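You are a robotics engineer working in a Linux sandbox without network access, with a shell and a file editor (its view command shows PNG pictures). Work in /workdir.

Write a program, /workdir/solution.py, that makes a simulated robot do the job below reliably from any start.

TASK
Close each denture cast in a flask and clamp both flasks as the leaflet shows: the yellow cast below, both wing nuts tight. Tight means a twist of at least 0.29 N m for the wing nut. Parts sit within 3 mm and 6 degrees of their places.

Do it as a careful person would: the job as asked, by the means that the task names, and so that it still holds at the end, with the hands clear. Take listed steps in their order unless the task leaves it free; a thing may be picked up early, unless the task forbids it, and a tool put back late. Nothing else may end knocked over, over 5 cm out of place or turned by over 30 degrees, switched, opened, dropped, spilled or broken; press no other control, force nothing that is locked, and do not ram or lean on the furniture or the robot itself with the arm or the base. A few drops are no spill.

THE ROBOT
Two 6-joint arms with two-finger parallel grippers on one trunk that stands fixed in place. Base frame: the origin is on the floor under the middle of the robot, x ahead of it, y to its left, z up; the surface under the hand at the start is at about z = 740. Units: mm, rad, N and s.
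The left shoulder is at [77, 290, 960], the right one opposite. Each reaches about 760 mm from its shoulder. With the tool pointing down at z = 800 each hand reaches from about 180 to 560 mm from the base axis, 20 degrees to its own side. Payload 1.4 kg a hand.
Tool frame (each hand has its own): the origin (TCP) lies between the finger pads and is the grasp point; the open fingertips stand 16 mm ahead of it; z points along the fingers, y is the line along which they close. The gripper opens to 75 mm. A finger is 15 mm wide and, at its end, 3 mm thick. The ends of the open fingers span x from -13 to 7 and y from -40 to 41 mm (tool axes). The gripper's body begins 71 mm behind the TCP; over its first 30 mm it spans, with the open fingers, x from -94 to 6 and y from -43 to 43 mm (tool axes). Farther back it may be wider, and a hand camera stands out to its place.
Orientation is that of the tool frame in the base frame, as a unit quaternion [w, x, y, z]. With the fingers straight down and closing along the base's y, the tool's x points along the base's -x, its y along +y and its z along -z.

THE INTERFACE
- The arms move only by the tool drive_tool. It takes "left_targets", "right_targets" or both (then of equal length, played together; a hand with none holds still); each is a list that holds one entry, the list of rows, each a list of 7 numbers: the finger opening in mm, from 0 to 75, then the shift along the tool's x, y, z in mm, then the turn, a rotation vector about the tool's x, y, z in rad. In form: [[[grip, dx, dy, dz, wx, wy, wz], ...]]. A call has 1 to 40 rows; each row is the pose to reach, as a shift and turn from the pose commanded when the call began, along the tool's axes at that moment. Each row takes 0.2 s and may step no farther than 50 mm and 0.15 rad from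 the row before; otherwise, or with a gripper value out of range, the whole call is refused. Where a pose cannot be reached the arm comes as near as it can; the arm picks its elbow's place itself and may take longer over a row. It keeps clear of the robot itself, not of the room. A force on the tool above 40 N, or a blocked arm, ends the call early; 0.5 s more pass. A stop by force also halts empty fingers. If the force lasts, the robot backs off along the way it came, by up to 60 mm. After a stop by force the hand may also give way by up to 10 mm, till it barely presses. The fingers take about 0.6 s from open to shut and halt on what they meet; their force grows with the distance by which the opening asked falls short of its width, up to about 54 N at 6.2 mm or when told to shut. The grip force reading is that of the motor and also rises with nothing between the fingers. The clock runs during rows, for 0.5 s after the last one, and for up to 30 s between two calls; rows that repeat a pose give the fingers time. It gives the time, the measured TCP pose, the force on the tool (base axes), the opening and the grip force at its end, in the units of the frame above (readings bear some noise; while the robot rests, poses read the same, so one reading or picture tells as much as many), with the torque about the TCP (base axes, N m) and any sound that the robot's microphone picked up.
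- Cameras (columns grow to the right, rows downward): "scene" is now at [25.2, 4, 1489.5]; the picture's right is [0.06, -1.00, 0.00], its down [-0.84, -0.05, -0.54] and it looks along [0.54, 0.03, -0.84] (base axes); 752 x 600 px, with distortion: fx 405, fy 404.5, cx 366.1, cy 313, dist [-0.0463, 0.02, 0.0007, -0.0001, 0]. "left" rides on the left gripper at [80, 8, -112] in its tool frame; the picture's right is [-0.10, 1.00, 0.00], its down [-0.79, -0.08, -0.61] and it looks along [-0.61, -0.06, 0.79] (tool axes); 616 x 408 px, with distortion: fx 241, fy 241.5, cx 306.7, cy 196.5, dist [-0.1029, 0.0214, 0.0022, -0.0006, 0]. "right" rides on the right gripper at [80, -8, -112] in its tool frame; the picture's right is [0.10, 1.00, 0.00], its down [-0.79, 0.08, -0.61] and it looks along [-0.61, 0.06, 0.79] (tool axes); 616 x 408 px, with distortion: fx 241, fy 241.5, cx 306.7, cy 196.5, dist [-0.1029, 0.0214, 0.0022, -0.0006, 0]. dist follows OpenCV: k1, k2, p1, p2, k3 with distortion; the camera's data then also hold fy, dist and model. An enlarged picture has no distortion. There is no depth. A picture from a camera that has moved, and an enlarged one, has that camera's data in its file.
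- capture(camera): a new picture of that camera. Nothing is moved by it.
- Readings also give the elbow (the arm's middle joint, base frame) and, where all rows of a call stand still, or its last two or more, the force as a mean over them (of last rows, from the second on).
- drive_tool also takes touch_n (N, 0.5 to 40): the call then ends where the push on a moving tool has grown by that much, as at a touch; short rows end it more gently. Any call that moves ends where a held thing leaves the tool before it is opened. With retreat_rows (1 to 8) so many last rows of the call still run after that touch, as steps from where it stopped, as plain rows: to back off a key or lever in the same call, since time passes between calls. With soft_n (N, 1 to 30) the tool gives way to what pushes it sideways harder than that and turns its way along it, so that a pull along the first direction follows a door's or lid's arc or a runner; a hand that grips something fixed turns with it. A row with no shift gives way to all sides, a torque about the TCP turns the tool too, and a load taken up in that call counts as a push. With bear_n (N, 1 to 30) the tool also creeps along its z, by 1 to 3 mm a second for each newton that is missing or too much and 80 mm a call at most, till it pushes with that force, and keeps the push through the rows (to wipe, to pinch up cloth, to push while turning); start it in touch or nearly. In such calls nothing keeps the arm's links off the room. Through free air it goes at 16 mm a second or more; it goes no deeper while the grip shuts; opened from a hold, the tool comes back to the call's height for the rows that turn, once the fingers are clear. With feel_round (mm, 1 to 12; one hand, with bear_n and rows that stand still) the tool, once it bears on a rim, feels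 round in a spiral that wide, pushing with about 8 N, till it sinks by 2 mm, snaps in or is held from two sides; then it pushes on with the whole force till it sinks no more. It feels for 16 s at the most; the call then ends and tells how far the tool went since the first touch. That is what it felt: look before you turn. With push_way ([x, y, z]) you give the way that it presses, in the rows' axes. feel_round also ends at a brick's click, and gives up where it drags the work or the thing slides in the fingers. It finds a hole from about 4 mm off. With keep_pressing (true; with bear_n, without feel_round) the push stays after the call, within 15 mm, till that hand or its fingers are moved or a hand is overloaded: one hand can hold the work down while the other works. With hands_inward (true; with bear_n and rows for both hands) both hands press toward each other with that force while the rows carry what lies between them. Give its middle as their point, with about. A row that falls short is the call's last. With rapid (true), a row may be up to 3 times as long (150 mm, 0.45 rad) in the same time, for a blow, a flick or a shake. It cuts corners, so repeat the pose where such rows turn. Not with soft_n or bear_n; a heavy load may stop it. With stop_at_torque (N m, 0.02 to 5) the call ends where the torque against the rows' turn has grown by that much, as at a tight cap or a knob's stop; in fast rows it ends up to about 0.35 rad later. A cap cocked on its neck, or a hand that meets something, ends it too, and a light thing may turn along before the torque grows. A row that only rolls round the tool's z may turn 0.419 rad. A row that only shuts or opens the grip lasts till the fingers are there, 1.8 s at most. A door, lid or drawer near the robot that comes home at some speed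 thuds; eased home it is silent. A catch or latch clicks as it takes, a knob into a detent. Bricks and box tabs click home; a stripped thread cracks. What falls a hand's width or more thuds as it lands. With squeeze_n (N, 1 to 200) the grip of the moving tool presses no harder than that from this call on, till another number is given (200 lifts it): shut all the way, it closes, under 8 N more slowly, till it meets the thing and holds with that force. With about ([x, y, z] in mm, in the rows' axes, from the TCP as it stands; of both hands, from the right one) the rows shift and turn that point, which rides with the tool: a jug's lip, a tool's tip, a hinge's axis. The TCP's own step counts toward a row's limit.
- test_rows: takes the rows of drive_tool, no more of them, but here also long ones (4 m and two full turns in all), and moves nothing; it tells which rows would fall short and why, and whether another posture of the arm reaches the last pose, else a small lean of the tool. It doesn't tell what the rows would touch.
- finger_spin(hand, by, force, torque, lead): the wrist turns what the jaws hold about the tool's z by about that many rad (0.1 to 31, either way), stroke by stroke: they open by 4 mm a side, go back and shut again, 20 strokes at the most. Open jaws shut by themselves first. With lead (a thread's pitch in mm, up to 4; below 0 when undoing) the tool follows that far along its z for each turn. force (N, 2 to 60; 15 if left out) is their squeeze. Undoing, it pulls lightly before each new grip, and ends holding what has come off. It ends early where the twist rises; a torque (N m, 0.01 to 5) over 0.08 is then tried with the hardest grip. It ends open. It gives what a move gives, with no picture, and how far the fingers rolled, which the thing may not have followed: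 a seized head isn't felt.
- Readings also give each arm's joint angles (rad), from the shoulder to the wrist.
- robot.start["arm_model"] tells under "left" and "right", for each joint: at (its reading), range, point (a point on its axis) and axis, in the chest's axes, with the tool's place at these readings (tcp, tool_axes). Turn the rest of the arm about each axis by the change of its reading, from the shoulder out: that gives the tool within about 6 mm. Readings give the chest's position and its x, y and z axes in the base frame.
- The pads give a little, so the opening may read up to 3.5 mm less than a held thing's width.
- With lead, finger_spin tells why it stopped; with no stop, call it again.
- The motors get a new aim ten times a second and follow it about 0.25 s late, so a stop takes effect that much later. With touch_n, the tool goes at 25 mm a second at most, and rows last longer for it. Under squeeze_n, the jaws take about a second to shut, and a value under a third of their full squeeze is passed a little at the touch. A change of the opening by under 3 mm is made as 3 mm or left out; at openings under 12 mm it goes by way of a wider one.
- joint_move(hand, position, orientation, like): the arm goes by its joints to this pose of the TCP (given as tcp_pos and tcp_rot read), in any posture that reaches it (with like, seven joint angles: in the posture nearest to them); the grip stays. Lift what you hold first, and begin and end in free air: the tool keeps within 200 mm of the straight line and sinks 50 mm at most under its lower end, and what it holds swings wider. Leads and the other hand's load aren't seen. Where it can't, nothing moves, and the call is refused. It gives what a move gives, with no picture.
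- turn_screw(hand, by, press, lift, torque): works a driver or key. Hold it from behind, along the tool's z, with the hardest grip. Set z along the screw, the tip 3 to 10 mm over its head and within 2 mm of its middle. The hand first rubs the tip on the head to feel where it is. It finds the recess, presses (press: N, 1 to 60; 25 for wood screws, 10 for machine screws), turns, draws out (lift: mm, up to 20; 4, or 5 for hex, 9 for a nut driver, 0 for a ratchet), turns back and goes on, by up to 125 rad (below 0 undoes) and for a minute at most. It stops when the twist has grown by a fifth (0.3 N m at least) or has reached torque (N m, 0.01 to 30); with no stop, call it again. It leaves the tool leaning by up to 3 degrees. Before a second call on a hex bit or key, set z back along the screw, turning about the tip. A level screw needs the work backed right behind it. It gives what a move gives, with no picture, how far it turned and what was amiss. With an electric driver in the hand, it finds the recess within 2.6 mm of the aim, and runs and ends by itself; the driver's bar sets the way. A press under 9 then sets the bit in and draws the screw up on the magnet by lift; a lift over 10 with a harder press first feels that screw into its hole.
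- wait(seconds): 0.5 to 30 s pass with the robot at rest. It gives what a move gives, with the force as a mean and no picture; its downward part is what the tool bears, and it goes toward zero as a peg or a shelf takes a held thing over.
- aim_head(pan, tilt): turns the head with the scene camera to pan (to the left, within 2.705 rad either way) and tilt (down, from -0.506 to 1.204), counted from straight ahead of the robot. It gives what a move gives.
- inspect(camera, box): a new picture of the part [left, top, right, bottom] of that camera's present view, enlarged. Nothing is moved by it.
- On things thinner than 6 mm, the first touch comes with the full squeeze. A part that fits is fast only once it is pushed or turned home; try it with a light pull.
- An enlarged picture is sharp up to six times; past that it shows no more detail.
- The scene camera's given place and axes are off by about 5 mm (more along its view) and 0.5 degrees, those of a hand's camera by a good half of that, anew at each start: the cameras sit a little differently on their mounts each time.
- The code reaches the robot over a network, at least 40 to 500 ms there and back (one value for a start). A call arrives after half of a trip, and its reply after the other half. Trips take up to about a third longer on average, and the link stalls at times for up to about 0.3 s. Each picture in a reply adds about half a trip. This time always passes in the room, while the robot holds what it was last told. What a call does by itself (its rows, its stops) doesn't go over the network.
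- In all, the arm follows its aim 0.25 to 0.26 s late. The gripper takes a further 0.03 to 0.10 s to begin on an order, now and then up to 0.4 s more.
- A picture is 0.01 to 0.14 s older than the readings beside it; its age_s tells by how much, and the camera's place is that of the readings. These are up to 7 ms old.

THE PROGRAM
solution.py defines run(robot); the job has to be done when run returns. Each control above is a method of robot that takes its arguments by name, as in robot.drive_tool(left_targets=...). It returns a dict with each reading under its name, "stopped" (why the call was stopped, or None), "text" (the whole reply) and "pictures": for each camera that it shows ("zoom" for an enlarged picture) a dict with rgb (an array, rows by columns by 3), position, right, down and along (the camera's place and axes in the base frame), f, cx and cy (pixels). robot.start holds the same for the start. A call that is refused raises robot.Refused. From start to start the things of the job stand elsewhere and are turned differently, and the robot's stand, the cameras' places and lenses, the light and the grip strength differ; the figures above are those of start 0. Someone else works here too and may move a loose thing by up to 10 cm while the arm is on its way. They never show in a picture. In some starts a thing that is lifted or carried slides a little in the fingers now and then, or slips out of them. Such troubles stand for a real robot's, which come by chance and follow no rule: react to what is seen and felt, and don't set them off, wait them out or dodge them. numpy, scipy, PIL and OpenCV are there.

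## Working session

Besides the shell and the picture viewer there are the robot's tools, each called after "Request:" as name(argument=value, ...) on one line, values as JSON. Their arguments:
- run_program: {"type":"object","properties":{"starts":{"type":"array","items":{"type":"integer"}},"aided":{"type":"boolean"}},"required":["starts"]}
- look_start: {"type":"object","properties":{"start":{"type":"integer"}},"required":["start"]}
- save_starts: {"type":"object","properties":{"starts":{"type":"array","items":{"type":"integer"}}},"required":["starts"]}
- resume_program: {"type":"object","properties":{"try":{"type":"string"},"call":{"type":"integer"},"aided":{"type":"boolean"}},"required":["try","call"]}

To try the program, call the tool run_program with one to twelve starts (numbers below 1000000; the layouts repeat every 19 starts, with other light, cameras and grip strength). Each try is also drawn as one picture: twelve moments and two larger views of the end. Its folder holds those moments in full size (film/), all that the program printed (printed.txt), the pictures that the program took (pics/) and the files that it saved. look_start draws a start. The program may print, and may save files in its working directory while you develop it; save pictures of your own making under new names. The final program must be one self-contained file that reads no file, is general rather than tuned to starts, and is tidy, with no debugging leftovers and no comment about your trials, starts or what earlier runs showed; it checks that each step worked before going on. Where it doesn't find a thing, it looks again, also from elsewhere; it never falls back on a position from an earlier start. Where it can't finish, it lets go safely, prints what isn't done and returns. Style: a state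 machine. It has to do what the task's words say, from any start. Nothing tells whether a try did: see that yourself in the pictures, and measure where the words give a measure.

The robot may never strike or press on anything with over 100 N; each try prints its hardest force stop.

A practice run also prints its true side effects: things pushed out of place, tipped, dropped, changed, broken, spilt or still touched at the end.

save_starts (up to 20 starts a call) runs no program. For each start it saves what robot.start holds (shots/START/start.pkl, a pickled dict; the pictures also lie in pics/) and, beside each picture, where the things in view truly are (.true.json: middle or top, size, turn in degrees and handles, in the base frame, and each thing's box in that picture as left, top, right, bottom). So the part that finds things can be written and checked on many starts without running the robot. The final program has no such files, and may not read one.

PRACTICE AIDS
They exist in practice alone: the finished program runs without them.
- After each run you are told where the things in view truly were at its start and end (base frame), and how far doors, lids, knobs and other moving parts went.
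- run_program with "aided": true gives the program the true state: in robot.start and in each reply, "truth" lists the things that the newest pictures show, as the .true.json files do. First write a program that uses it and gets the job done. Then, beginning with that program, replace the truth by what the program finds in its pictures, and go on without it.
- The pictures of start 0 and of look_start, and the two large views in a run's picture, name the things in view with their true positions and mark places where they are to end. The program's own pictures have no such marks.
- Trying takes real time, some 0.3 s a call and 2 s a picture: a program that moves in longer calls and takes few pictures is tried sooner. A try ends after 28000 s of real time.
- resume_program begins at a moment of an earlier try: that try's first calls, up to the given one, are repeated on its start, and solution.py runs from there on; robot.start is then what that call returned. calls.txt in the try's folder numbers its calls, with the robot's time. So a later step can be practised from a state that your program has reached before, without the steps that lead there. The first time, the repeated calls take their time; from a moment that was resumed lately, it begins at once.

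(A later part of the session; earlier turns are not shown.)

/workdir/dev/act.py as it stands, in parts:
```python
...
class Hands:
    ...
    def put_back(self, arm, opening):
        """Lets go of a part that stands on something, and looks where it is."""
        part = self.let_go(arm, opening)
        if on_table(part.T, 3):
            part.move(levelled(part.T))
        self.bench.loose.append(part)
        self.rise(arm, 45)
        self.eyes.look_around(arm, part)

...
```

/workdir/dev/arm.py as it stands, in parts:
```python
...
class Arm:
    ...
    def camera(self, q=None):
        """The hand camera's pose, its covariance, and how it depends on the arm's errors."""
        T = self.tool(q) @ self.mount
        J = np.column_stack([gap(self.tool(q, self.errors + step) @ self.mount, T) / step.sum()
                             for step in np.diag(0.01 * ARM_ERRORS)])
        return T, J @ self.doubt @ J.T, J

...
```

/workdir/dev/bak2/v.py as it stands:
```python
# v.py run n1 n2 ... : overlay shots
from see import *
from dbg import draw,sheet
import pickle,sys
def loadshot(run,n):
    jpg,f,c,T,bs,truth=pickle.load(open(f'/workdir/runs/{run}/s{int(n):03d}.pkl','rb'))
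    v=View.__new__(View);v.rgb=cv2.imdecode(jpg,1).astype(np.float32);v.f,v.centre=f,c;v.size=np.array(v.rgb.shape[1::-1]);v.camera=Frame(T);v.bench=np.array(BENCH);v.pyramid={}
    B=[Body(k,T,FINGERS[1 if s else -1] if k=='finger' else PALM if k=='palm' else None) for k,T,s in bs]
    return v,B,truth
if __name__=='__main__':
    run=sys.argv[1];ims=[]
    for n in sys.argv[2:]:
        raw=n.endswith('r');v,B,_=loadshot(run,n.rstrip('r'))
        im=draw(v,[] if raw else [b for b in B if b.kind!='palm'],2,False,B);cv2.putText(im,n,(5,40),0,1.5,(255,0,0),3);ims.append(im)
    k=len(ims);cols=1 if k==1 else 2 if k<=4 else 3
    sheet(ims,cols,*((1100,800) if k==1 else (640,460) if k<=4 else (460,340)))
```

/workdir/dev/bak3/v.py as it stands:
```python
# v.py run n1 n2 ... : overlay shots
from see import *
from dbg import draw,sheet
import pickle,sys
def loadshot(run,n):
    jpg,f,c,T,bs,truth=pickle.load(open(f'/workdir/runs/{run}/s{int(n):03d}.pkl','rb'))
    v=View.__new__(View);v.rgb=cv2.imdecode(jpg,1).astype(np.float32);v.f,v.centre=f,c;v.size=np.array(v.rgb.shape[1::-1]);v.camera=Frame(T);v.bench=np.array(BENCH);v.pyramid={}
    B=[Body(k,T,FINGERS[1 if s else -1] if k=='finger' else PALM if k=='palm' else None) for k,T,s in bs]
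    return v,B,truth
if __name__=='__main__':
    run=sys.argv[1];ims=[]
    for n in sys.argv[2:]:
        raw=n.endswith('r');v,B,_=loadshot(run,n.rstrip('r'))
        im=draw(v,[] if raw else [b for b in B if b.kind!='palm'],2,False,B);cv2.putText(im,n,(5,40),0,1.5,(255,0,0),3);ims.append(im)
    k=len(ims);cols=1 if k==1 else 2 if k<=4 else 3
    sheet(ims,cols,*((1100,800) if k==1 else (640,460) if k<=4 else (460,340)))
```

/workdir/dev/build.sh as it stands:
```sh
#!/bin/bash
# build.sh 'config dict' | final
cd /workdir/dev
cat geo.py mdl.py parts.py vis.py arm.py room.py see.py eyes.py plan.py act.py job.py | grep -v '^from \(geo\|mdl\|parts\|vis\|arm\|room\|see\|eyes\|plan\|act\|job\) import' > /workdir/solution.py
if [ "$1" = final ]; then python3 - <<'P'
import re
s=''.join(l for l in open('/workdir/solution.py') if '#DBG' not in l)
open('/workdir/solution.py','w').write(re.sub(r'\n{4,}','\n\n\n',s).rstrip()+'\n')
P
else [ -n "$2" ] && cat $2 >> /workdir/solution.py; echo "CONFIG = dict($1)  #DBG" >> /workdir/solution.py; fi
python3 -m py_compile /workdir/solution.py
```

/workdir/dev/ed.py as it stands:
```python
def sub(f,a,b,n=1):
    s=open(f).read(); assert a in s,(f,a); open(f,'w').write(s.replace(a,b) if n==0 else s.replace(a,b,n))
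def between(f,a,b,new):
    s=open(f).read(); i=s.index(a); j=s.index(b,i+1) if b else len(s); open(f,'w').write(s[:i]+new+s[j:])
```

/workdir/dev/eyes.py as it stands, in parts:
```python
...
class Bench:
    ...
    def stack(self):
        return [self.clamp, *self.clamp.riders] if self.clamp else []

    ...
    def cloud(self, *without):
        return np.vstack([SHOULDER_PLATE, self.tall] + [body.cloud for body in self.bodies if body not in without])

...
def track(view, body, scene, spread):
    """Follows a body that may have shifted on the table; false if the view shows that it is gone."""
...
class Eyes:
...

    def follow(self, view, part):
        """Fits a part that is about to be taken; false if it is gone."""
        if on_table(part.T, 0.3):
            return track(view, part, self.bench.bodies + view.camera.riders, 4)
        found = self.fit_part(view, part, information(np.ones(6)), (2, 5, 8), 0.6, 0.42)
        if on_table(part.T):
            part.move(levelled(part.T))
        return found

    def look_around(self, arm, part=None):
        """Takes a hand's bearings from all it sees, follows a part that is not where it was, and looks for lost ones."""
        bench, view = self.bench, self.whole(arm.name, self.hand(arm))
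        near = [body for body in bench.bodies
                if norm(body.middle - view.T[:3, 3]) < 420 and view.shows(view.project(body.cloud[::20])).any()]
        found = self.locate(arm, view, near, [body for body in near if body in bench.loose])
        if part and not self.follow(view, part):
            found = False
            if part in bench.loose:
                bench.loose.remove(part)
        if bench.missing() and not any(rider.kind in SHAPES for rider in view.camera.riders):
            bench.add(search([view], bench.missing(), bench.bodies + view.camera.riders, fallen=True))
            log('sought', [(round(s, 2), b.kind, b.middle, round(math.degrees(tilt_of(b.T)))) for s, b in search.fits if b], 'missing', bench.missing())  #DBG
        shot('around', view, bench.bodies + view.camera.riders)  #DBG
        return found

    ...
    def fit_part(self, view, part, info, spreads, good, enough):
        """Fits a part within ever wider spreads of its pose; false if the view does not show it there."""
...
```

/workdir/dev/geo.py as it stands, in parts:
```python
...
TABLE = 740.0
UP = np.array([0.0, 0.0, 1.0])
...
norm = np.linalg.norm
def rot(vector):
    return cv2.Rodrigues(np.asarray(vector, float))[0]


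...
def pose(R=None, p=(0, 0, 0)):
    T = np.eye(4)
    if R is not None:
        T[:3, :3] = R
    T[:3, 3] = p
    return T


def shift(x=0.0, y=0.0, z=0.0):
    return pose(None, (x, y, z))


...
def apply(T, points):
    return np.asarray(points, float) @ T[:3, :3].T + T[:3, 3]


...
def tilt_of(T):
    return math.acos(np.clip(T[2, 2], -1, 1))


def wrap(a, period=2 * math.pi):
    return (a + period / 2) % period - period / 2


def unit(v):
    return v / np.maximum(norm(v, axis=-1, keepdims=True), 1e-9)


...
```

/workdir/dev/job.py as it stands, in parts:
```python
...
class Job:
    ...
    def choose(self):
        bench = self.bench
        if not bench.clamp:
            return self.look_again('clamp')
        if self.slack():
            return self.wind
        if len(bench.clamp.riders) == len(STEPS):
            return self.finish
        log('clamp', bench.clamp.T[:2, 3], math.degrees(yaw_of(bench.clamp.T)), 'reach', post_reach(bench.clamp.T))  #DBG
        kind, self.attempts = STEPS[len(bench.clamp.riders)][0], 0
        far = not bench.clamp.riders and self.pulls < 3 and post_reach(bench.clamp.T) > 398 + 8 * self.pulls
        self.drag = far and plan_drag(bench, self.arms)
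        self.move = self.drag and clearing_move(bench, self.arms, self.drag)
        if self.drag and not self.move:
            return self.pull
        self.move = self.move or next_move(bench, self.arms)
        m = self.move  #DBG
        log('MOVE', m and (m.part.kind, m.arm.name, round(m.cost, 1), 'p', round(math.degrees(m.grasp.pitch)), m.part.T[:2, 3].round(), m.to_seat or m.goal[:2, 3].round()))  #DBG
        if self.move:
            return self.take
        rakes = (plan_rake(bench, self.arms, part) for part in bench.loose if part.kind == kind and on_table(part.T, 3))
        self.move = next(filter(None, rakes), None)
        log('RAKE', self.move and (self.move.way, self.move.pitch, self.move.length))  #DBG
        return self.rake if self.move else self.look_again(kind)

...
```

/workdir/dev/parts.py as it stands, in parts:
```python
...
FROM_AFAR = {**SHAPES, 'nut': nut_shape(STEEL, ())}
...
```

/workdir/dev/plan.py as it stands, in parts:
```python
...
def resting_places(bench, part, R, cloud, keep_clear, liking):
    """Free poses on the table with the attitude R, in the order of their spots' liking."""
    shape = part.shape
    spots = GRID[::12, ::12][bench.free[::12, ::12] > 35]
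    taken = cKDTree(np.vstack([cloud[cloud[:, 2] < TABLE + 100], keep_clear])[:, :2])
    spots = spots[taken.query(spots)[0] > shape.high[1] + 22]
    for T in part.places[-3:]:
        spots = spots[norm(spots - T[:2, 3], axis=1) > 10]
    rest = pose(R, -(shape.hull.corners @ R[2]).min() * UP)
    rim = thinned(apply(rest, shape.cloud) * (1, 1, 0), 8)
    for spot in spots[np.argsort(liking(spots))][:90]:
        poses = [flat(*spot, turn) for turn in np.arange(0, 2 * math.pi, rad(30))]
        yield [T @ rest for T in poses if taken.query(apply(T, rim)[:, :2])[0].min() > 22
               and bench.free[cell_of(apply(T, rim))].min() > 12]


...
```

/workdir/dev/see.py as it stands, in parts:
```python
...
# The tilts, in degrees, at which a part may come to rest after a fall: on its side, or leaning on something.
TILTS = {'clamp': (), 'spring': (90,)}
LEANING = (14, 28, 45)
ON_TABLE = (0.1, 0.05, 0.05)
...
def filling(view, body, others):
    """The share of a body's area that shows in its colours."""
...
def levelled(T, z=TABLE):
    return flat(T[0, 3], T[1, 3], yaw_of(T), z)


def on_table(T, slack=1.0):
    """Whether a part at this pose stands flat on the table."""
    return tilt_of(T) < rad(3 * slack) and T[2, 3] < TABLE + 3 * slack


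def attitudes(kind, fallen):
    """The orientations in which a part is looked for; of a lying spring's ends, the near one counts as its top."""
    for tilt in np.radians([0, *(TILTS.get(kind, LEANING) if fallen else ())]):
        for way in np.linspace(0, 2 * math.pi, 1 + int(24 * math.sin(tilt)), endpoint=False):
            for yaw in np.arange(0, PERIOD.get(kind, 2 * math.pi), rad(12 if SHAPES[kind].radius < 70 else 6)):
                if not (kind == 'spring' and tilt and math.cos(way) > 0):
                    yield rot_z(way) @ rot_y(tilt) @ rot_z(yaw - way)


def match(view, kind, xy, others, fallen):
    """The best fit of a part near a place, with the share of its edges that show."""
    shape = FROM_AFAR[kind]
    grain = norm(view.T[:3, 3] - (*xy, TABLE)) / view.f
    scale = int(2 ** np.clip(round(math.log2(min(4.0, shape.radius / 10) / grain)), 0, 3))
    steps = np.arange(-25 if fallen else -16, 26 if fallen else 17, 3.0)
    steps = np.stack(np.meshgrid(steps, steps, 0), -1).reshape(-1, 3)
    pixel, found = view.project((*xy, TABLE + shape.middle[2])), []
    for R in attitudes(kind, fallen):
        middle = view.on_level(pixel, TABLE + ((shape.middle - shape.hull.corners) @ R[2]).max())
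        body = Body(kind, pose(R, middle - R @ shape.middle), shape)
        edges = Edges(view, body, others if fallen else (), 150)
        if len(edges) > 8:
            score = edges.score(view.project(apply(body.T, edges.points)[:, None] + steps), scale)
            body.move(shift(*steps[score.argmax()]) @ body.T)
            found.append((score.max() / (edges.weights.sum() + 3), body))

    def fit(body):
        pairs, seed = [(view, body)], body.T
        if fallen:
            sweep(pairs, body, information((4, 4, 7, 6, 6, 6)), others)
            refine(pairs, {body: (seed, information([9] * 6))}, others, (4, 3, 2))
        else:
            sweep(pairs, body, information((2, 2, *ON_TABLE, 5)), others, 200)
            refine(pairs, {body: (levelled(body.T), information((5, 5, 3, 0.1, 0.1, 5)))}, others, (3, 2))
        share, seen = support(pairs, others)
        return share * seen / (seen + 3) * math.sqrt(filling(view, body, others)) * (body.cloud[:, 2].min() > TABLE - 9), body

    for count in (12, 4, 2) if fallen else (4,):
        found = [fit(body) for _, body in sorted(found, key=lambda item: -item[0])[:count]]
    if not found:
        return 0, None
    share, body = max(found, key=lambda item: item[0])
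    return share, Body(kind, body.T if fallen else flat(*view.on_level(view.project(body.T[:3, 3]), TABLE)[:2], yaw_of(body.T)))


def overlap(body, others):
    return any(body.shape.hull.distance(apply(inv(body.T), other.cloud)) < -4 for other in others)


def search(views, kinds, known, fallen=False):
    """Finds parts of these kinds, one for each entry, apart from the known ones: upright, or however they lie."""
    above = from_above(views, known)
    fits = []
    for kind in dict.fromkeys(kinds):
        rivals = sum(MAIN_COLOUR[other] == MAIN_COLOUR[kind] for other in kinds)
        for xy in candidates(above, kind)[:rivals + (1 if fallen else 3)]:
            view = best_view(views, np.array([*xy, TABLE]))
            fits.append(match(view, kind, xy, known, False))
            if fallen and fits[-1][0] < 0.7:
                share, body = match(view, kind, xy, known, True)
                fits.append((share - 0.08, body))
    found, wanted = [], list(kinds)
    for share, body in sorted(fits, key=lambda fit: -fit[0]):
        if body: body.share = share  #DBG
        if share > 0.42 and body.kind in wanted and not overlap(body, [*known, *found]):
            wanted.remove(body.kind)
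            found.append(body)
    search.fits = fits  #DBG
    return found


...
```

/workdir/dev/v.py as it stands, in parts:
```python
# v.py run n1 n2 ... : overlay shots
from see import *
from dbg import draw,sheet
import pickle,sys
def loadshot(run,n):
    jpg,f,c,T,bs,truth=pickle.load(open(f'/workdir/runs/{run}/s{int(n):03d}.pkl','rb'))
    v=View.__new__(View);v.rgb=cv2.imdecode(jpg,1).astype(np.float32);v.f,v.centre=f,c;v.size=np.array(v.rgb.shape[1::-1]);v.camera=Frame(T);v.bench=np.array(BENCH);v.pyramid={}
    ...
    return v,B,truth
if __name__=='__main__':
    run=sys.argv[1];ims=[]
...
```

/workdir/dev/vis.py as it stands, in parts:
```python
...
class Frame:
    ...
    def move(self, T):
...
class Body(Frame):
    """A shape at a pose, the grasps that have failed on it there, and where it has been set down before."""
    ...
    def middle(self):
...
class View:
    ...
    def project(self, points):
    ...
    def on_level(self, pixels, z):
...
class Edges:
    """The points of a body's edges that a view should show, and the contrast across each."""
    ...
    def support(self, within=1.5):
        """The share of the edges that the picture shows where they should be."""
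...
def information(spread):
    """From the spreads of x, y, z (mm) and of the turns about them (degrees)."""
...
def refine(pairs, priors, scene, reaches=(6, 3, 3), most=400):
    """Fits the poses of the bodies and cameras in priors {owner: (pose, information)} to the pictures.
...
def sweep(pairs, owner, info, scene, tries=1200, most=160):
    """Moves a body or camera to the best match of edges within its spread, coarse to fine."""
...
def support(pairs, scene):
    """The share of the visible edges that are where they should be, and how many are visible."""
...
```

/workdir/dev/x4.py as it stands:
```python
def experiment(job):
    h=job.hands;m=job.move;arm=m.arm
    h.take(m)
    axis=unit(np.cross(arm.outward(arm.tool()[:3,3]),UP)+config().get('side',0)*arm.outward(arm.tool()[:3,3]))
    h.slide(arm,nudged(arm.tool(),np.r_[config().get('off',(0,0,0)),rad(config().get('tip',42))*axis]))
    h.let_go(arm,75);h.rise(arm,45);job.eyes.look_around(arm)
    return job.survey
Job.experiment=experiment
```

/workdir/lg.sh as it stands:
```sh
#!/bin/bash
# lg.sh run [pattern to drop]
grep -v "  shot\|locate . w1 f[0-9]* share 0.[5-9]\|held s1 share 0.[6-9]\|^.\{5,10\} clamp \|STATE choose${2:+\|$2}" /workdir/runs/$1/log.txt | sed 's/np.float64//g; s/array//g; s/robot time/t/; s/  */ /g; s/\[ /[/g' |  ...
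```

```bash
cd /workdir; ./lg.sh 036_start40 '  f ' | head -90; grep "shot" runs/036_start40/log.txt | head -30 | awk '{print $4,$5}' | tr '\n' ' '
```

```text
 0 c406 STATE experiment t None
 18 c415 at grasp [0.2 -1.1 -0.8 0.1 -1.7 -0.1]
 20 c416 gripped spring 19.0 of 20.6 force 24.9
 39 c423 sought [((0.27), 'spring', ([509.9, -179.3, 755.0]), 0), ((0.59), 'spring', ([521.1, -181.9, 741.7]), 91)] missing []
 39 c423 STATE survey t 876.2
 48 c427 survey missing []
 48 c427 MOVE None
 48 c427 RAKE None
 48 c427 STATE scout t 882.6
 48 c427 SCOUT [522.5 -183.7] ('right', ([506.7, -187.7, 872.4]))
 55 c429 sought [((0.23), 'spring', ([509.8, -180.3, 755.0]), 0), ((0.38), 'spring', ([514.2, -182.7, 753.2]), 58)] missing ['spring']
 55 c429 STATE scout t 890.2
 55 c429 MOVE None
 55 c429 RAKE None
 59 c430 STATE survey t 896.8
 65 c433 survey missing ['spring']
 74 c439 survey missing ['spring']
 83 c445 survey missing ['spring']
 83 c445 STATE scout t 908.6
 83 c445 SCOUT [517.5 -182.5] ('right', ([501.7, -186.5, 872.4]))
 90 c447 sought [((0.26), 'spring', ([510.4, -180.0, 755.0]), 0), ((0.43), 'spring', ([518.6, -181.1, 748.3]), 56)] missing []
 90 c447 STATE scout t 914.9
 90 c447 MOVE ('spring', 'right', (2.7), 'p', -10, ([524.0, -170.0]), True)
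 90 c447 STATE take t 914.9
 95 c449 judge s2 share 0.72 seen 64 [1.0 -1.9 -2.2 1.3 -0.1 0.7]
 99 c451 locate r w1 f784 share 0.39 seen 73 [1.4 -0.0 0.5 -0.0 -0.0 0.1]
 99 c451 locate r w3 f784 share 0.40 seen 73 [1.5 0.2 0.5 -0.0 -0.0 0.1]
 99 c451 locate r w9 f784 share 0.44 seen 72 [3.9 -1.3 -2.1 0.1 0.1 0.2]
 105 c456 at grasp [-3.7 -1.2 -0.8 0.2 0.2 -0.7]
 108 c457 gripped spring 19.0 of 20.6 force 23.8
 113 c459 held s1 share 0.35 seen 63 [0.6 0.0 -0.7 0.0 -0.1 0.1]
 113 c459 held s2.5 share 0.43 seen 63 [1.8 6.8 5.8 11.4 -4.1 1.9]
 113 c459 STATE put_on t 937.4
 148 c464 held s1 share 0.49 seen 64 [-0.2 -0.4 -0.1 -1.1 -0.4 0.1]
 148 c464 line up [0.8 0.4 -4.6 2.5 -1.1 -0.0] step [0.0 13.5 0.0 0.0 0.0 -20.6]
 151 c466 held s1 share 0.49 seen 64 [-0.1 -0.2 0.2 -0.6 -0.0 0.0]
 151 c466 line up [0.4 0.5 2.5 3.3 -1.4 -0.0] step [0.0 -6.9 0.0 0.0 2.0 -11.2]
 155 c468 held s1 share 0.46 seen 59 [-0.3 -0.2 0.1 -0.5 0.3 0.0]
 155 c468 line up [0.3 0.5 -0.4 3.9 -2.0 0.0] step [0.0 0.0 0.0 0.0 0.0 0.0]
 169 c470 sink 44.69 4.44 [-2.0 5.5 40.3 1.7 0.7 -1.9] [1.6 -6.2 15.0]
 183 c471 sink 40.25 -0.87 [-1.6 4.8 41.1 0.9 -0.2 -2.3] [0.1 -0.1 3.5]
 196 c472 sink 41.13 -0.27 [-1.6 4.8 41.4 0.7 -0.2 -2.6] [0.3 -1.1 2.8]
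 196 c472 lowered [1.6 -4.8 -41.4 -0.7 0.2 -0.0] [0.3 -1.1 2.8]
 198 c473 held s1 share 0.58 seen 53 [0.3 2.2 -0.2 0.3 -0.1 -0.2]
 198 c473 seen [1.8 -7.3 -41.5 -1.0 0.3 0.0] ('TRUE', 'green spring', [351.0, -71.0, 941.0], 83.0, 163, [923.0, 960.0])
 206 c475 held s1 share 0.52 seen 58 [0.1 0.2 0.1 0.3 0.2 -0.0]
 206 c475 line up [4.0 -2.9 0.7 0.7 -0.5 0.0] step [0.0 -10.2 0.0 -10.5 -24.6 0.0]
 210 c477 held s1 share 0.43 seen 60 [0.0 0.1 0.1 0.1 0.1 -0.0]
 210 c477 line up [-1.4 2.0 0.9 2.2 1.6 -0.0] step [0.0 0.0 0.0 0.0 13.8 10.5]
 213 c479 held s1 share 0.48 seen 65 [-0.1 -2.0 0.3 -0.3 -0.1 0.2]
 213 c479 line up [-0.4 2.9 -0.5 2.0 1.5 0.0] step [0.0 6.9 0.0 0.0 17.4 -18.2]
 217 c481 held s1 share 0.49 seen 58 [0.1 2.0 -0.2 0.3 -0.0 -0.1]
 217 c481 line up [-0.5 -0.9 3.9 1.3 0.7 0.0] step [0.0 -12.9 0.0 0.0 -4.5 17.6]
 220 c483 held s1 share 0.49 seen 58 [0.1 0.1 0.1 0.0 -0.1 -0.0]
 220 c483 line up [-0.8 0.8 0.2 1.7 1.6 0.0] step [0.0 0.0 0.0 0.0 5.9 8.4]
 224 c485 held s1 share 0.44 seen 63 [-0.2 0.3 0.2 0.5 0.4 0.0]
 224 c485 line up [0.4 -0.6 -0.9 0.8 1.0 -0.0] step [0.0 0.0 0.0 0.0 -4.0 -3.0]
 227 c487 held s1 share 0.45 seen 60 [-0.0 -2.6 0.0 -1.4 -0.1 0.2]
 227 c487 line up [0.2 3.1 -0.4 2.5 1.4 -0.0] step [0.0 6.7 0.0 0.0 17.2 -33.0]
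 231 c489 held s1 share 0.48 seen 60 [-0.0 2.3 0.0 0.7 0.2 -0.1]
 231 c489 line up [0.2 -2.7 -0.0 1.1 -0.3 0.0] step [0.0 -5.3 0.0 0.0 -16.3 20.3]
 244 c492 sink 53.64 12.8 [-1.9 6.7 40.8 1.2 0.9 -2.8] [2.7 -2.4 9.6]
 252 c493 sink 40.84 0.84 [-1.8 7.2 40.0 2.0 0.3 -3.5] [2.2 -6.2 15.4]
 264 c494 sink 39.99 -1.08 [-1.4 6.5 41.1 1.1 0.0 -3.9] [-0.2 -1.7 3.4]
 276 c495 sink 41.07 -0.14 [-1.4 6.4 41.2 0.9 -0.0 -4.2] [2.3 -1.1 3.9]
 276 c495 lowered [1.4 -6.4 -41.2 -0.9 0.0 0.0] [2.3 -1.1 3.9]
 277 c496 held s1 share 0.53 seen 59 [-0.0 -0.2 0.3 -0.1 0.1 -0.0]
 277 c496 seen [1.8 -6.5 -41.8 -0.8 -0.0 -0.0] ('TRUE', 'green spring', [351.0, -72.0, 941.0], 82.0, 165, [923.0, 959.0])
 285 c498 held s1 share 0.53 seen 65 [-0.1 0.2 0.6 0.0 0.2 -0.0]
 285 c498 line up [6.1 -4.0 -1.9 0.9 -1.3 -0.0] step [0.0 -6.2 0.0 -16.9 -36.1 0.0]
 288 c500 held s1 share 0.49 seen 65 [-0.0 0.1 0.3 0.0 0.1 -0.0]
 288 c500 line up [-0.1 -0.1 -0.7 2.2 0.8 0.0] step [0.0 0.0 0.0 0.0 0.0 0.0]
 300 c502 sink 54.36 12.93 [-2.2 6.2 41.4 1.0 0.7 -4.0] [2.7 -3.0 9.2]
 308 c503 sink 41.43 0.77 [-1.9 6.7 40.7 1.8 0.2 -4.8] [1.5 -6.6 14.8]
 318 c504 sink 40.66 -1.06 [-1.9 5.9 41.7 1.0 -0.1 -5.1] [-1.8 -1.1 3.0]
 329 c505 sink 41.72 -0.22 [-1.8 6.1 41.9 0.8 -0.3 -5.3] [1.1 -1.2 4.1]
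 329 c505 lowered [1.8 -6.1 -41.9 -0.7 0.3 0.0] [1.1 -1.2 4.1]
 330 c506 held s1 share 0.58 seen 59 [-0.1 -0.2 0.3 -0.1 -0.1 0.0]
 330 c506 seen [1.6 -5.7 -42.6 -0.7 0.5 0.0] ('TRUE', 'green spring', [351.0, -72.0, 940.0], 81.0, 167, [923.0, 958.0])
 338 c508 held s1 share 0.52 seen 64 [0.2 0.0 0.3 -0.3 -0.3 -0.0]
 338 c508 line up [4.9 -1.7 -1.8 1.1 -0.6 -0.0] step [0.0 0.0 0.0 -16.2 -20.1 0.0]
 341 c510 held s1 share 0.54 seen 62 [-0.1 -0.0 0.3 -0.2 -0.0 0.0]
 341 c510 line up [0.9 1.2 0.4 2.2 0.9 -0.0] step [0.0 0.0 0.0 0.0 5.7 -29.2]
 345 c512 held s1 share 0.52 seen 63 [0.1 -0.2 0.1 -0.3 -0.3 0.0]
 345 c512 line up [0.4 -0.1 -0.9 2.2 0.3 0.0] step [0.0 0.0 0.0 0.0 0.0 0.0]
 357 c514 sink 45.55 5.03 [-1.7 5.7 40.5 1.7 0.9 -7.2] [2.8 -5.9 13.4]
 369 c515 sink 40.52 -0.77 [-1.3 5.2 41.3 0.8 -0.2 -7.6] [-0.7 -1.4 1.9]
 381 c516 sink 41.29 0.16 [-1.2 5.1 41.1 0.9 -0.1 -7.9] [1.1 -0.9 3.1]
 381 c516 lowered [1.2 -5.1 -41.1 -0.9 0.1 -0.0] [1.1 -0.9 3.1]
 383 c517 seen [0.9 -4.6 -41.9 -0.8 0.2 -0.0] ('TRUE', 'green spring', [351.0, -73.0, 938.0], 79.0, 170, [921.0, 955.0])
1 around 2 at 3 fit 4 around 5 survey 6 survey 7 survey 8 around 9 survey 10 survey 11 survey 12 survey 13 survey 14 survey 15 survey 16 survey 17 survey 18 around 19 fit 20 around 21 at 22 fit 23 around 24 at 25 fit 26 at 27 fit 28 at 29 fit 30 at 
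```

```bash
cd /workdir/dev; python3 v.py 036_start40 4r 4 8r 8 18 20; python3 - <<'P'
from v import *
for n in (4,8,18,20):
    v,B,t=loadshot('036_start40',n)
    print(n,[(x['name'],x['centre'],x['yaw'],x['tilt']) for x in t if 'spring' in x['name']],[(b.middle,math.degrees(tilt_of(b.T))) for b in B if b.kind=='spring'])
P
```

```text
4 [('green spring', [520.0, -179.0, 750.0], 177.0, 90), ('green spring', [340.0, 61.0, 897.0], -2.0, 0)] [(array([336.6,  57.4, 896.7]), 0.0), (array([ 521.1, -181.9,  741.7]), 91.1809287308352)]
8 [('green spring', [520.0, -179.0, 750.0], 177.0, 90), ('green spring', [340.0, 61.0, 897.0], -2.0, 0)] [(array([336.6,  57.6, 896.7]), 0.0)]
18 [('green spring', [520.0, -179.0, 750.0], 177.0, 90), ('green spring', [340.0, 61.0, 897.0], -2.0, 0)] [(array([336.8,  57.0, 896.7]), 0.0), (array([ 518.6, -181.1,  748.3]), 55.96577835263549)]
20 [('green spring', [520.0, -179.0, 750.0], 177.0, 90), ('green spring', [340.0, 61.0, 897.0], -2.0, 0)] [(array([336.8,  57.0, 896.7]), 0.0), (array([ 520.1, -184.1,  745.8]), 57.2296666316287)]
```

View /workdir/m1.png

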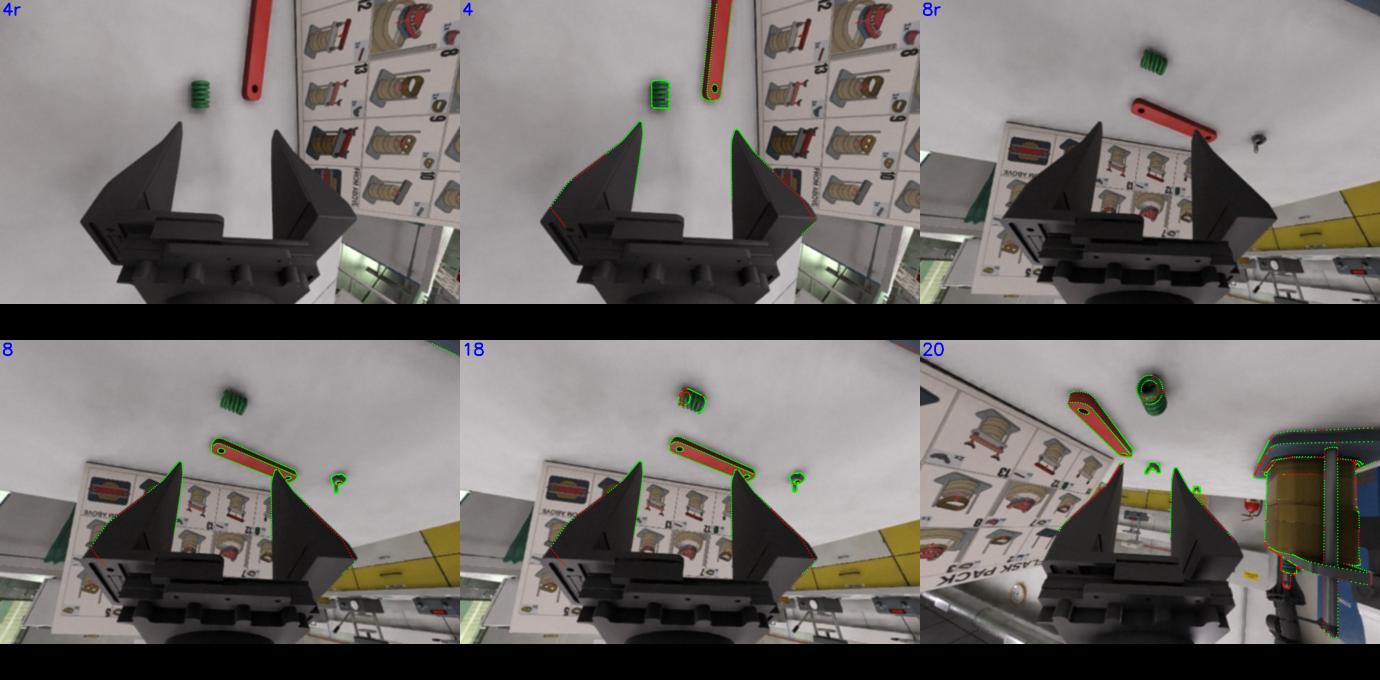

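```bash
cd /workdir/dev; python3 - <<'P'
from ed import *
sub('see.py',"TILTS = {'clamp': (), 'spring': (90,)}","TILTS = {'clamp': (), 'nut': (), 'spring': (90,)}")
between('see.py',"def on_table(","def attitudes(",'''def resting(shape, R, xy):
    """The pose at which a shape with the attitude R touches the table, its middle over xy."""
    return pose(R, (*xy - R[:2] @ shape.middle, TABLE - (shape.hull.corners @ R[2]).min()))


def lay_flat(body, slack):
    """Lays a part on the table, upright or on its side, if it is no farther than the slack from that."""
    excess = wrap(tilt_of(body.T), math.pi / 2)
    T = resting(body.shape, rot(excess * unit(np.cross(body.T[:3, 2], UP))) @ body.T[:3, :3], body.middle[:2])
    near = max(abs(excess) * body.shape.radius, body.T[2, 3] - T[2, 3]) < slack
    if near:
        body.move(T)
    return near


''')
between('see.py',"def match(","def overlap(",'''def match(view, kind, xy, others, fallen):
    """The best fit of a part near a place, with the share of its edges that show."""
    shape, leaning = FROM_AFAR[kind], fallen and kind not in TILTS
    grain = norm(view.T[:3, 3] - (*xy, TABLE)) / view.f
    scale = int(2 ** np.clip(round(math.log2(min(4.0, shape.radius / 10) / grain)), 0, 3))
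    steps = np.arange(-24, 25, 3.0) if fallen else np.arange(-16, 17, 3.0)
    steps = np.stack(np.meshgrid(steps, steps, 0), -1).reshape(-1, 3)

    def in_line(R, point):
        height = apply(resting(shape, R, xy), shape.middle)[2]
        return resting(shape, R, view.on_level(view.project(point), height)[:2])

    def fit(body):
        pairs, seed = [(view, body)], body.T
        if leaning:
            sweep(pairs, body, information((4, 4, 7, 6, 6, 6)), others)
            refine(pairs, {body: (seed, information([9] * 6))}, others, (4, 3, 2))
        else:
            sweep(pairs, body, information((2, 2, *ON_TABLE, 5)), others, 200)
            refine(pairs, {body: (body.T, information((5, 5, 3, 0.1, 0.1, 5)))}, others, (3, 2))
        share, seen = support(pairs, others)
        return share * seen / (seen + 3) * math.sqrt(filling(view, body, others)) * (body.cloud[:, 2].min() > TABLE - 9), body

    found = []
    for R in attitudes(kind, fallen):
        body = Body(kind, in_line(R, (*xy, TABLE + shape.middle[2])), shape)
        edges = Edges(view, body, others if fallen else (), 150)
        if len(edges) > 8:
            score = edges.score(view.project(apply(body.T, edges.points)[:, None] + steps), scale)
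            body.move(shift(*steps[score.argmax()]) @ body.T)
            found.append((score.max() / (edges.weights.sum() + 3), body))
    for count in (12, 4, 2) if fallen else (4,):
        found = [fit(body) for _, body in sorted(found, key=lambda item: -item[0])[:count]]
    share, body = max(found, key=lambda item: item[0], default=(0, None))
    return share, body and Body(kind, body.T if leaning else in_line(body.T[:3, :3], body.middle))


''')
between('eyes.py',"    def follow(","    def look_around(",'''    def follow(self, view, part):
        """Fits a part that is about to be taken; false if it is gone."""
        if lay_flat(part, 1.5):
            return track(view, part, self.bench.bodies + view.camera.riders, 4)
        found = self.fit_part(view, part, information(np.ones(6)), (2, 5, 8), 0.6, 0.42)
        lay_flat(part, 3)
        return found

''')
sub('act.py',"        if on_table(part.T, 3):\n            part.move(levelled(part.T))\n","        lay_flat(part, 10)\n")
sub('job.py',"part.kind == kind and on_table(part.T, 3))","part.kind == kind and lay_flat(part, 3))")
sub('plan.py',"    rest = pose(R, -(shape.hull.corners @ R[2]).min() * UP)\n","    rest = shift(z=-TABLE) @ resting(shape, R, np.zeros(2))\n")
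P
grep -n "on_table" *.py | grep -v "^t[0-9]"; cat > t33.py <<'P'
from v import *
for n in (4,8,18,20):
    v,B,t=loadshot('036_start40',n)
    B=[b for b in B if not (b.kind=='spring' and b.T[2,3]<800)]
    F=search([v],['spring'],B,True)
    print(n,[(round(s,2),b.middle,round(math.degrees(tilt_of(b.T))),b.T[:3,2]*10) for s,b in search.fits if b],len(F))
P
python3 t33.py; cd ..; ./lg.sh 036_start40 '  f \|held s\|line up\|sink' | sed -n '42,70p' | cut -c1-150
```

```text
4 [(np.float64(0.27), array([ 511.0, -179.4,  755.0]), 0, array([-0.0,  0.0, 10.0])), (np.float64(0.57), array([ 517.1, -182.7,  750.1]), 90, array([ -0.7, -10.0,  -0.0]))] 1
8 [(np.float64(0.23), array([ 509.8, -180.0,  755.0]), 0, array([-0.0, -0.0, 10.0])), (np.float64(0.45), array([ 516.7, -182.0,  749.9]), 90, array([ -0.4, -10.0,  -0.0]))] 1
18 [(np.float64(0.29), array([ 510.8, -179.6,  755.0]), 0, array([ 0.0,  0.0, 10.0])), (np.float64(0.47), array([ 517.1, -182.4,  750.1]), 90, array([ -0.4, -10.0,  -0.0]))] 1
20 [(np.float64(0.22), array([ 516.7, -187.2,  755.0]), 0, array([-0.0,  0.0, 10.0])), (np.float64(0.56), array([ 517.5, -181.8,  749.9]), 90, array([ 0.5, 10.0,  0.0]))] 1
 392 c519 STATE put_on t 1045.8
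 446 c530 lowered [0.6 -3.7 -38.9 -0.9 0.2 0.0] [-1.0 -1.0 2.2]
 448 c531 seen [1.7 -4.2 -39.8 -1.4 -0.3 -0.0] ('TRUE', 'green spring', [351.0, -73.0, 935.0], 86.0, 172, [918.0, 952.0])
 490 c541 lowered [1.7 -2.7 -1.7 -0.4 -0.3 0.0] [2.4 -3.4 8.8]
 491 c542 seen [1.1 -1.5 -2.7 -0.1 -0.3 0.0] ('TRUE', 'green spring', [351.0, -75.0, 898.0], 84.0, 177, [882.0, 913.0])
 491 c542 STATE leave t 1083.2
 500 c545 STATE check t 1088.6
 501 c546 judge s1.2 share 0.73 seen 51 [0.4 -1.2 -0.0 0.2 0.1 0.0]
 501 c546 SITS spring [0.7 -0.4 -2.7 -0.3 -0.4 0.0] [348.2 -77.4 884.4] ('TRUE', 'green spring', [352.0, -75.0, 897.0], 83.0, 180, [882.0, 912.0])
no spring is within reach
no spring is within reach
put_on: the spring does not go on
```

```bash
cd /workdir/dev; sed -i 's/fits.append((share - 0.08, body))/fits.append((share - 0.05, body))/' see.py; ./build.sh "cap=1500, resume='/workdir/runs/033_start40/ck406_take.pkl', state='experiment', tip=45, side=0.5, off=(-40,-60,0), until=lambda j,s: s=='choose' and len(j.bench.stack)>11" x4.py
```

```text
(no output)
```

Request:
resume_program(try="033_start40", call=406, aided=true)

```text
start 40: the program ran to its end; ended at 936 s after 47 calls; force stops 0; side effects: none; picture: runs/037_start40/film.png
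truly, at the start (base frame, mm): flask clamp middle [453.0, -104.0, 838.0], turned -90.0 degrees; flask bottom middle [351.0, 64.0, 753.0], turned 15.0 degrees; yellow denture cast middle [406.0, -556.0, 753.0], turned -51.0 degrees; flask ring middle [349.0, 222.0, 756.0], turned 69.0 degrees; flask lid middle [361.0, -277.0, 745.0], turned 130.0 degrees; flask bottom middle [498.0, 63.0, 753.0], turned 86.0 degrees; blue denture cast middle [430.0, -421.0, 753.0], turned 63.0 degrees; flask ring middle [597.0, 195.0, 756.0], turned -93.0 degrees; flask lid middle [505.0, -311.0, 745.0], turned -10.0 degrees; pressure plate middle [334.0, -102.0, 745.0], turned -80.0 degrees; red yoke middle [609.0, -101.0, 746.0], turned 82.0 degrees; green spring middle [545.0, -160.0, 755.0], turned 73.0 degrees; green spring middle [431.0, 332.0, 755.0], turned -42.0 degrees; wing nut middle [519.0, 327.0, 751.0], turned 55.0 degrees; wing nut middle [594.0, 59.0, 751.0], turned -152.0 degrees
truly, at the end (base frame, mm): flask clamp middle [346.0, -7.0, 838.0], turned -85.0 degrees; flask bottom middle [343.0, -8.0, 826.0], turned -86.0 degrees; flask ring middle [343.0, -6.0, 792.0], turned -85.0 degrees; flask lid middle [343.0, -8.0, 866.0], turned -85.0 degrees; flask bottom middle [344.0, -6.0, 767.0], turned -85.0 degrees; flask ring middle [343.0, -8.0, 851.0], turned -86.0 degrees; flask lid middle [343.0, -6.0, 807.0], turned -85.0 degrees; pressure plate middle [345.0, -7.0, 877.0], turned -85.0 degrees; red yoke middle [609.0, -101.0, 746.0], turned 82.0 degrees; green spring middle [351.0, -75.0, 897.0], turned 100.0 degrees; green spring middle [340.0, 61.0, 897.0], turned -2.0 degrees; wing nut middle [519.0, 327.0, 751.0], turned 55.0 degrees; wing nut middle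 [594.0, 59.0, 751.0], turned -152.0 degrees
```

```bash
cd /workdir; ./lg.sh 037_start40 '  f \|line up\|sink' | head -70 | cut -c1-160; grep "shot" runs/037_start40/log.txt | head -40 | awk '{print $4,$5}' | tr '\n' ' '
```

```text
 0 c406 STATE experiment t None
 18 c415 at grasp [0.6 -0.9 -0.7 0.1 -1.2 -0.1]
 20 c416 gripped spring 19.0 of 20.6 force 24.4
 39 c423 sought [((0.71), 'spring', ([514.2, -210.2, 755.0]), 0)] missing []
 39 c423 STATE survey t 876.2
 47 c427 survey missing []
 49 c427 MOVE ('spring', 'right', (1.9), 'p', 10, ([514.0, -209.0]), True)
 49 c427 STATE take t 881.9
 63 c434 at grasp [-1.2 -0.2 -0.6 0.0 0.0 0.1]
 65 c435 gripped spring 19.0 of 20.6 force 24.1
 70 c437 STATE put_on t 905.4
 127 c448 lowered [1.9 0.7 -0.7 0.4 -0.4 -0.0] [2.8 1.0 11.4]
 130 c449 seen [1.7 0.7 -1.5 0.5 -0.1 -0.0] ('TRUE', 'green spring', [351.0, -75.0, 897.0], 100.0, 1, [882.0, 912.0])
 130 c449 STATE leave t 929.6
 141 c452 STATE check t 935.0
 142 c453 judge s1.2 share 0.77 seen 70 [-0.1 -0.2 0.4 -0.3 0.3 0.0]
 142 c453 SITS spring [1.9 0.9 -1.9 0.7 -0.5 -0.0] [346.9 -78.2 883.6] ('TRUE', 'green spring', [351.0, -75.0, 897.0], 100.0, 0, [882.0, 912.0])
1 around 2 at 3 fit 4 around 5 survey 6 survey 7 survey 8 around 9 at 10 fit 11 around 12 at 13 fit 14 at 15 fit 16 at 17 fit 18 at 19 fit 20 at 21 fit 
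```

```bash
cd /workdir/dev; ./build.sh "cap=1500, resume='/workdir/runs/033_start40/ck406_take.pkl', state='experiment', tip=62, side=0.5, off=(-70,-90,10), until=lambda j,s: s=='choose' and len(j.bench.stack)>11" x4.py
```

```text
(no output)
```

Request:
resume_program(try="033_start40", call=406, aided=true)

```text
start 40: the program ran to its end; ended at 992 s after 79 calls; force stops 0; side effects: none; picture: runs/038_start40/film.png
truly, at the start (base frame, mm): flask clamp middle [453.0, -104.0, 838.0], turned -90.0 degrees; flask bottom middle [351.0, 64.0, 753.0], turned 15.0 degrees; yellow denture cast middle [406.0, -556.0, 753.0], turned -51.0 degrees; flask ring middle [349.0, 222.0, 756.0], turned 69.0 degrees; flask lid middle [361.0, -277.0, 745.0], turned 130.0 degrees; flask bottom middle [498.0, 63.0, 753.0], turned 86.0 degrees; blue denture cast middle [430.0, -421.0, 753.0], turned 63.0 degrees; flask ring middle [597.0, 195.0, 756.0], turned -93.0 degrees; flask lid middle [505.0, -311.0, 745.0], turned -10.0 degrees; pressure plate middle [334.0, -102.0, 745.0], turned -80.0 degrees; red yoke middle [609.0, -101.0, 746.0], turned 82.0 degrees; green spring middle [545.0, -160.0, 755.0], turned 73.0 degrees; green spring middle [431.0, 332.0, 755.0], turned -42.0 degrees; wing nut middle [519.0, 327.0, 751.0], turned 55.0 degrees; wing nut middle [594.0, 59.0, 751.0], turned -152.0 degrees
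truly, at the end (base frame, mm): flask clamp middle [346.0, -7.0, 838.0], turned -85.0 degrees; flask bottom middle [343.0, -8.0, 826.0], turned -86.0 degrees; flask ring middle [343.0, -6.0, 792.0], turned -85.0 degrees; flask lid middle [343.0, -8.0, 866.0], turned -85.0 degrees; flask bottom middle [344.0, -6.0, 767.0], turned -85.0 degrees; flask ring middle [343.0, -8.0, 851.0], turned -86.0 degrees; flask lid middle [343.0, -6.0, 807.0], turned -85.0 degrees; pressure plate middle [345.0, -7.0, 877.0], turned -85.0 degrees; red yoke middle [609.0, -101.0, 746.0], turned 82.0 degrees; green spring middle [351.0, -74.0, 897.0], turned 41.0 degrees; green spring middle [340.0, 61.0, 897.0], turned -2.0 degrees; wing nut middle [519.0, 327.0, 751.0], turned 55.0 degrees; wing nut middle [594.0, 59.0, 751.0], turned -152.0 degrees
```

```bash
cd /workdir; ./lg.sh 038_start40 '  f \|line up\|sink' | head -70 | cut -c1-160; grep "shot" runs/038_start40/log.txt | head -40 | awk '{print $4,$5}' | tr '\n' ' '
```

```text
 0 c406 STATE experiment t None
 18 c415 at grasp [-0.0 -0.0 -0.5 -0.4 -1.6 -0.4]
 20 c416 gripped spring 19.0 of 20.6 force 24.0
 42 c423 sought [] missing ['spring']
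 42 c423 STATE survey t 877.8
 52 c427 survey missing ['spring']
 61 c433 survey missing ['spring']
 70 c439 survey missing ['spring']
 70 c439 STATE scout t 895.9
 70 c439 SCOUT [475.0 -270.0] ('right', ([458.8, -271.2, 872.4]))
 76 c441 sought [((0.27), 'spring', ([466.1, -267.8, 755.0]), 0), ((0.55), 'spring', ([471.9, -269.8, 750.1]), 90)] missing []
 76 c441 STATE scout t 901.3
 77 c441 MOVE ('spring', 'right', (8.4), 'p', 55, ([479.0, -257.0]), ([480.0, -260.0]))
 77 c441 STATE take t 901.3
 88 c446 locate r w1 f930 share 0.43 seen 45 [0.4 0.4 -0.0 -0.0 0.0 0.0]
 94 c450 at grasp [2.3 -1.5 -0.7 0.2 0.1 0.4]
 97 c451 gripped spring 19.0 of 20.6 force 24.0
 102 c453 held s1 share 0.45 seen 34 [-0.2 0.2 -1.3 -0.6 0.3 0.5]
 102 c453 STATE set_down t 925.4
 134 c462 MOVE ('spring', 'right', (1.8), 'p', 0, ([486.0, -258.0]), True)
 134 c462 STATE take t 943.5
 148 c468 at grasp [0.9 -0.2 1.2 -0.1 0.1 0.4]
 149 c469 gripped spring 19.0 of 20.6 force 25.3
 154 c471 STATE put_on t 963.1
 210 c480 lowered [0.1 -1.3 0.1 0.6 -0.6 0.0] [3.6 -0.8 10.6]
 212 c481 held s1 share 0.44 seen 39 [-0.1 1.0 0.6 0.9 0.7 0.0]
 212 c481 seen [1.3 -1.8 -1.2 -0.5 -1.3 0.0] ('TRUE', 'green spring', [351.0, -74.0, 897.0], 41.0, 2, [882.0, 913.0])
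 212 c481 STATE leave t 986.6
 222 c484 STATE check t 992.0
 223 c485 judge s1.2 share 0.59 seen 49 [-0.3 -0.4 0.4 0.2 -0.5 0.1]
 223 c485 SITS spring [1.6 -1.4 -1.6 -0.7 -0.7 0.0] [347.4 -76.4 883.3] ('TRUE', 'green spring', [351.0, -74.0, 897.0], 41.0, 0, [882.0, 912.0])
1 around 2 at 3 fit 4 around 5 survey 6 survey 7 survey 8 survey 9 survey 10 survey 11 survey 12 survey 13 survey 14 around 15 around 16 at 17 fit 18 around 19 around 20 around 21 at 22 fit 23 around 24 at 25 fit 26 at 27 fit 28 at 29 fit 30 at 31 fit 
```

```bash
cd /workdir/dev; ./build.sh "cap=7000"; du -sh /workdir/runs; df -h /workdir | tail -1
```

```text
4.1G	/workdir/runs
/dev/vda        252G  5.8G   76G   8% /
```

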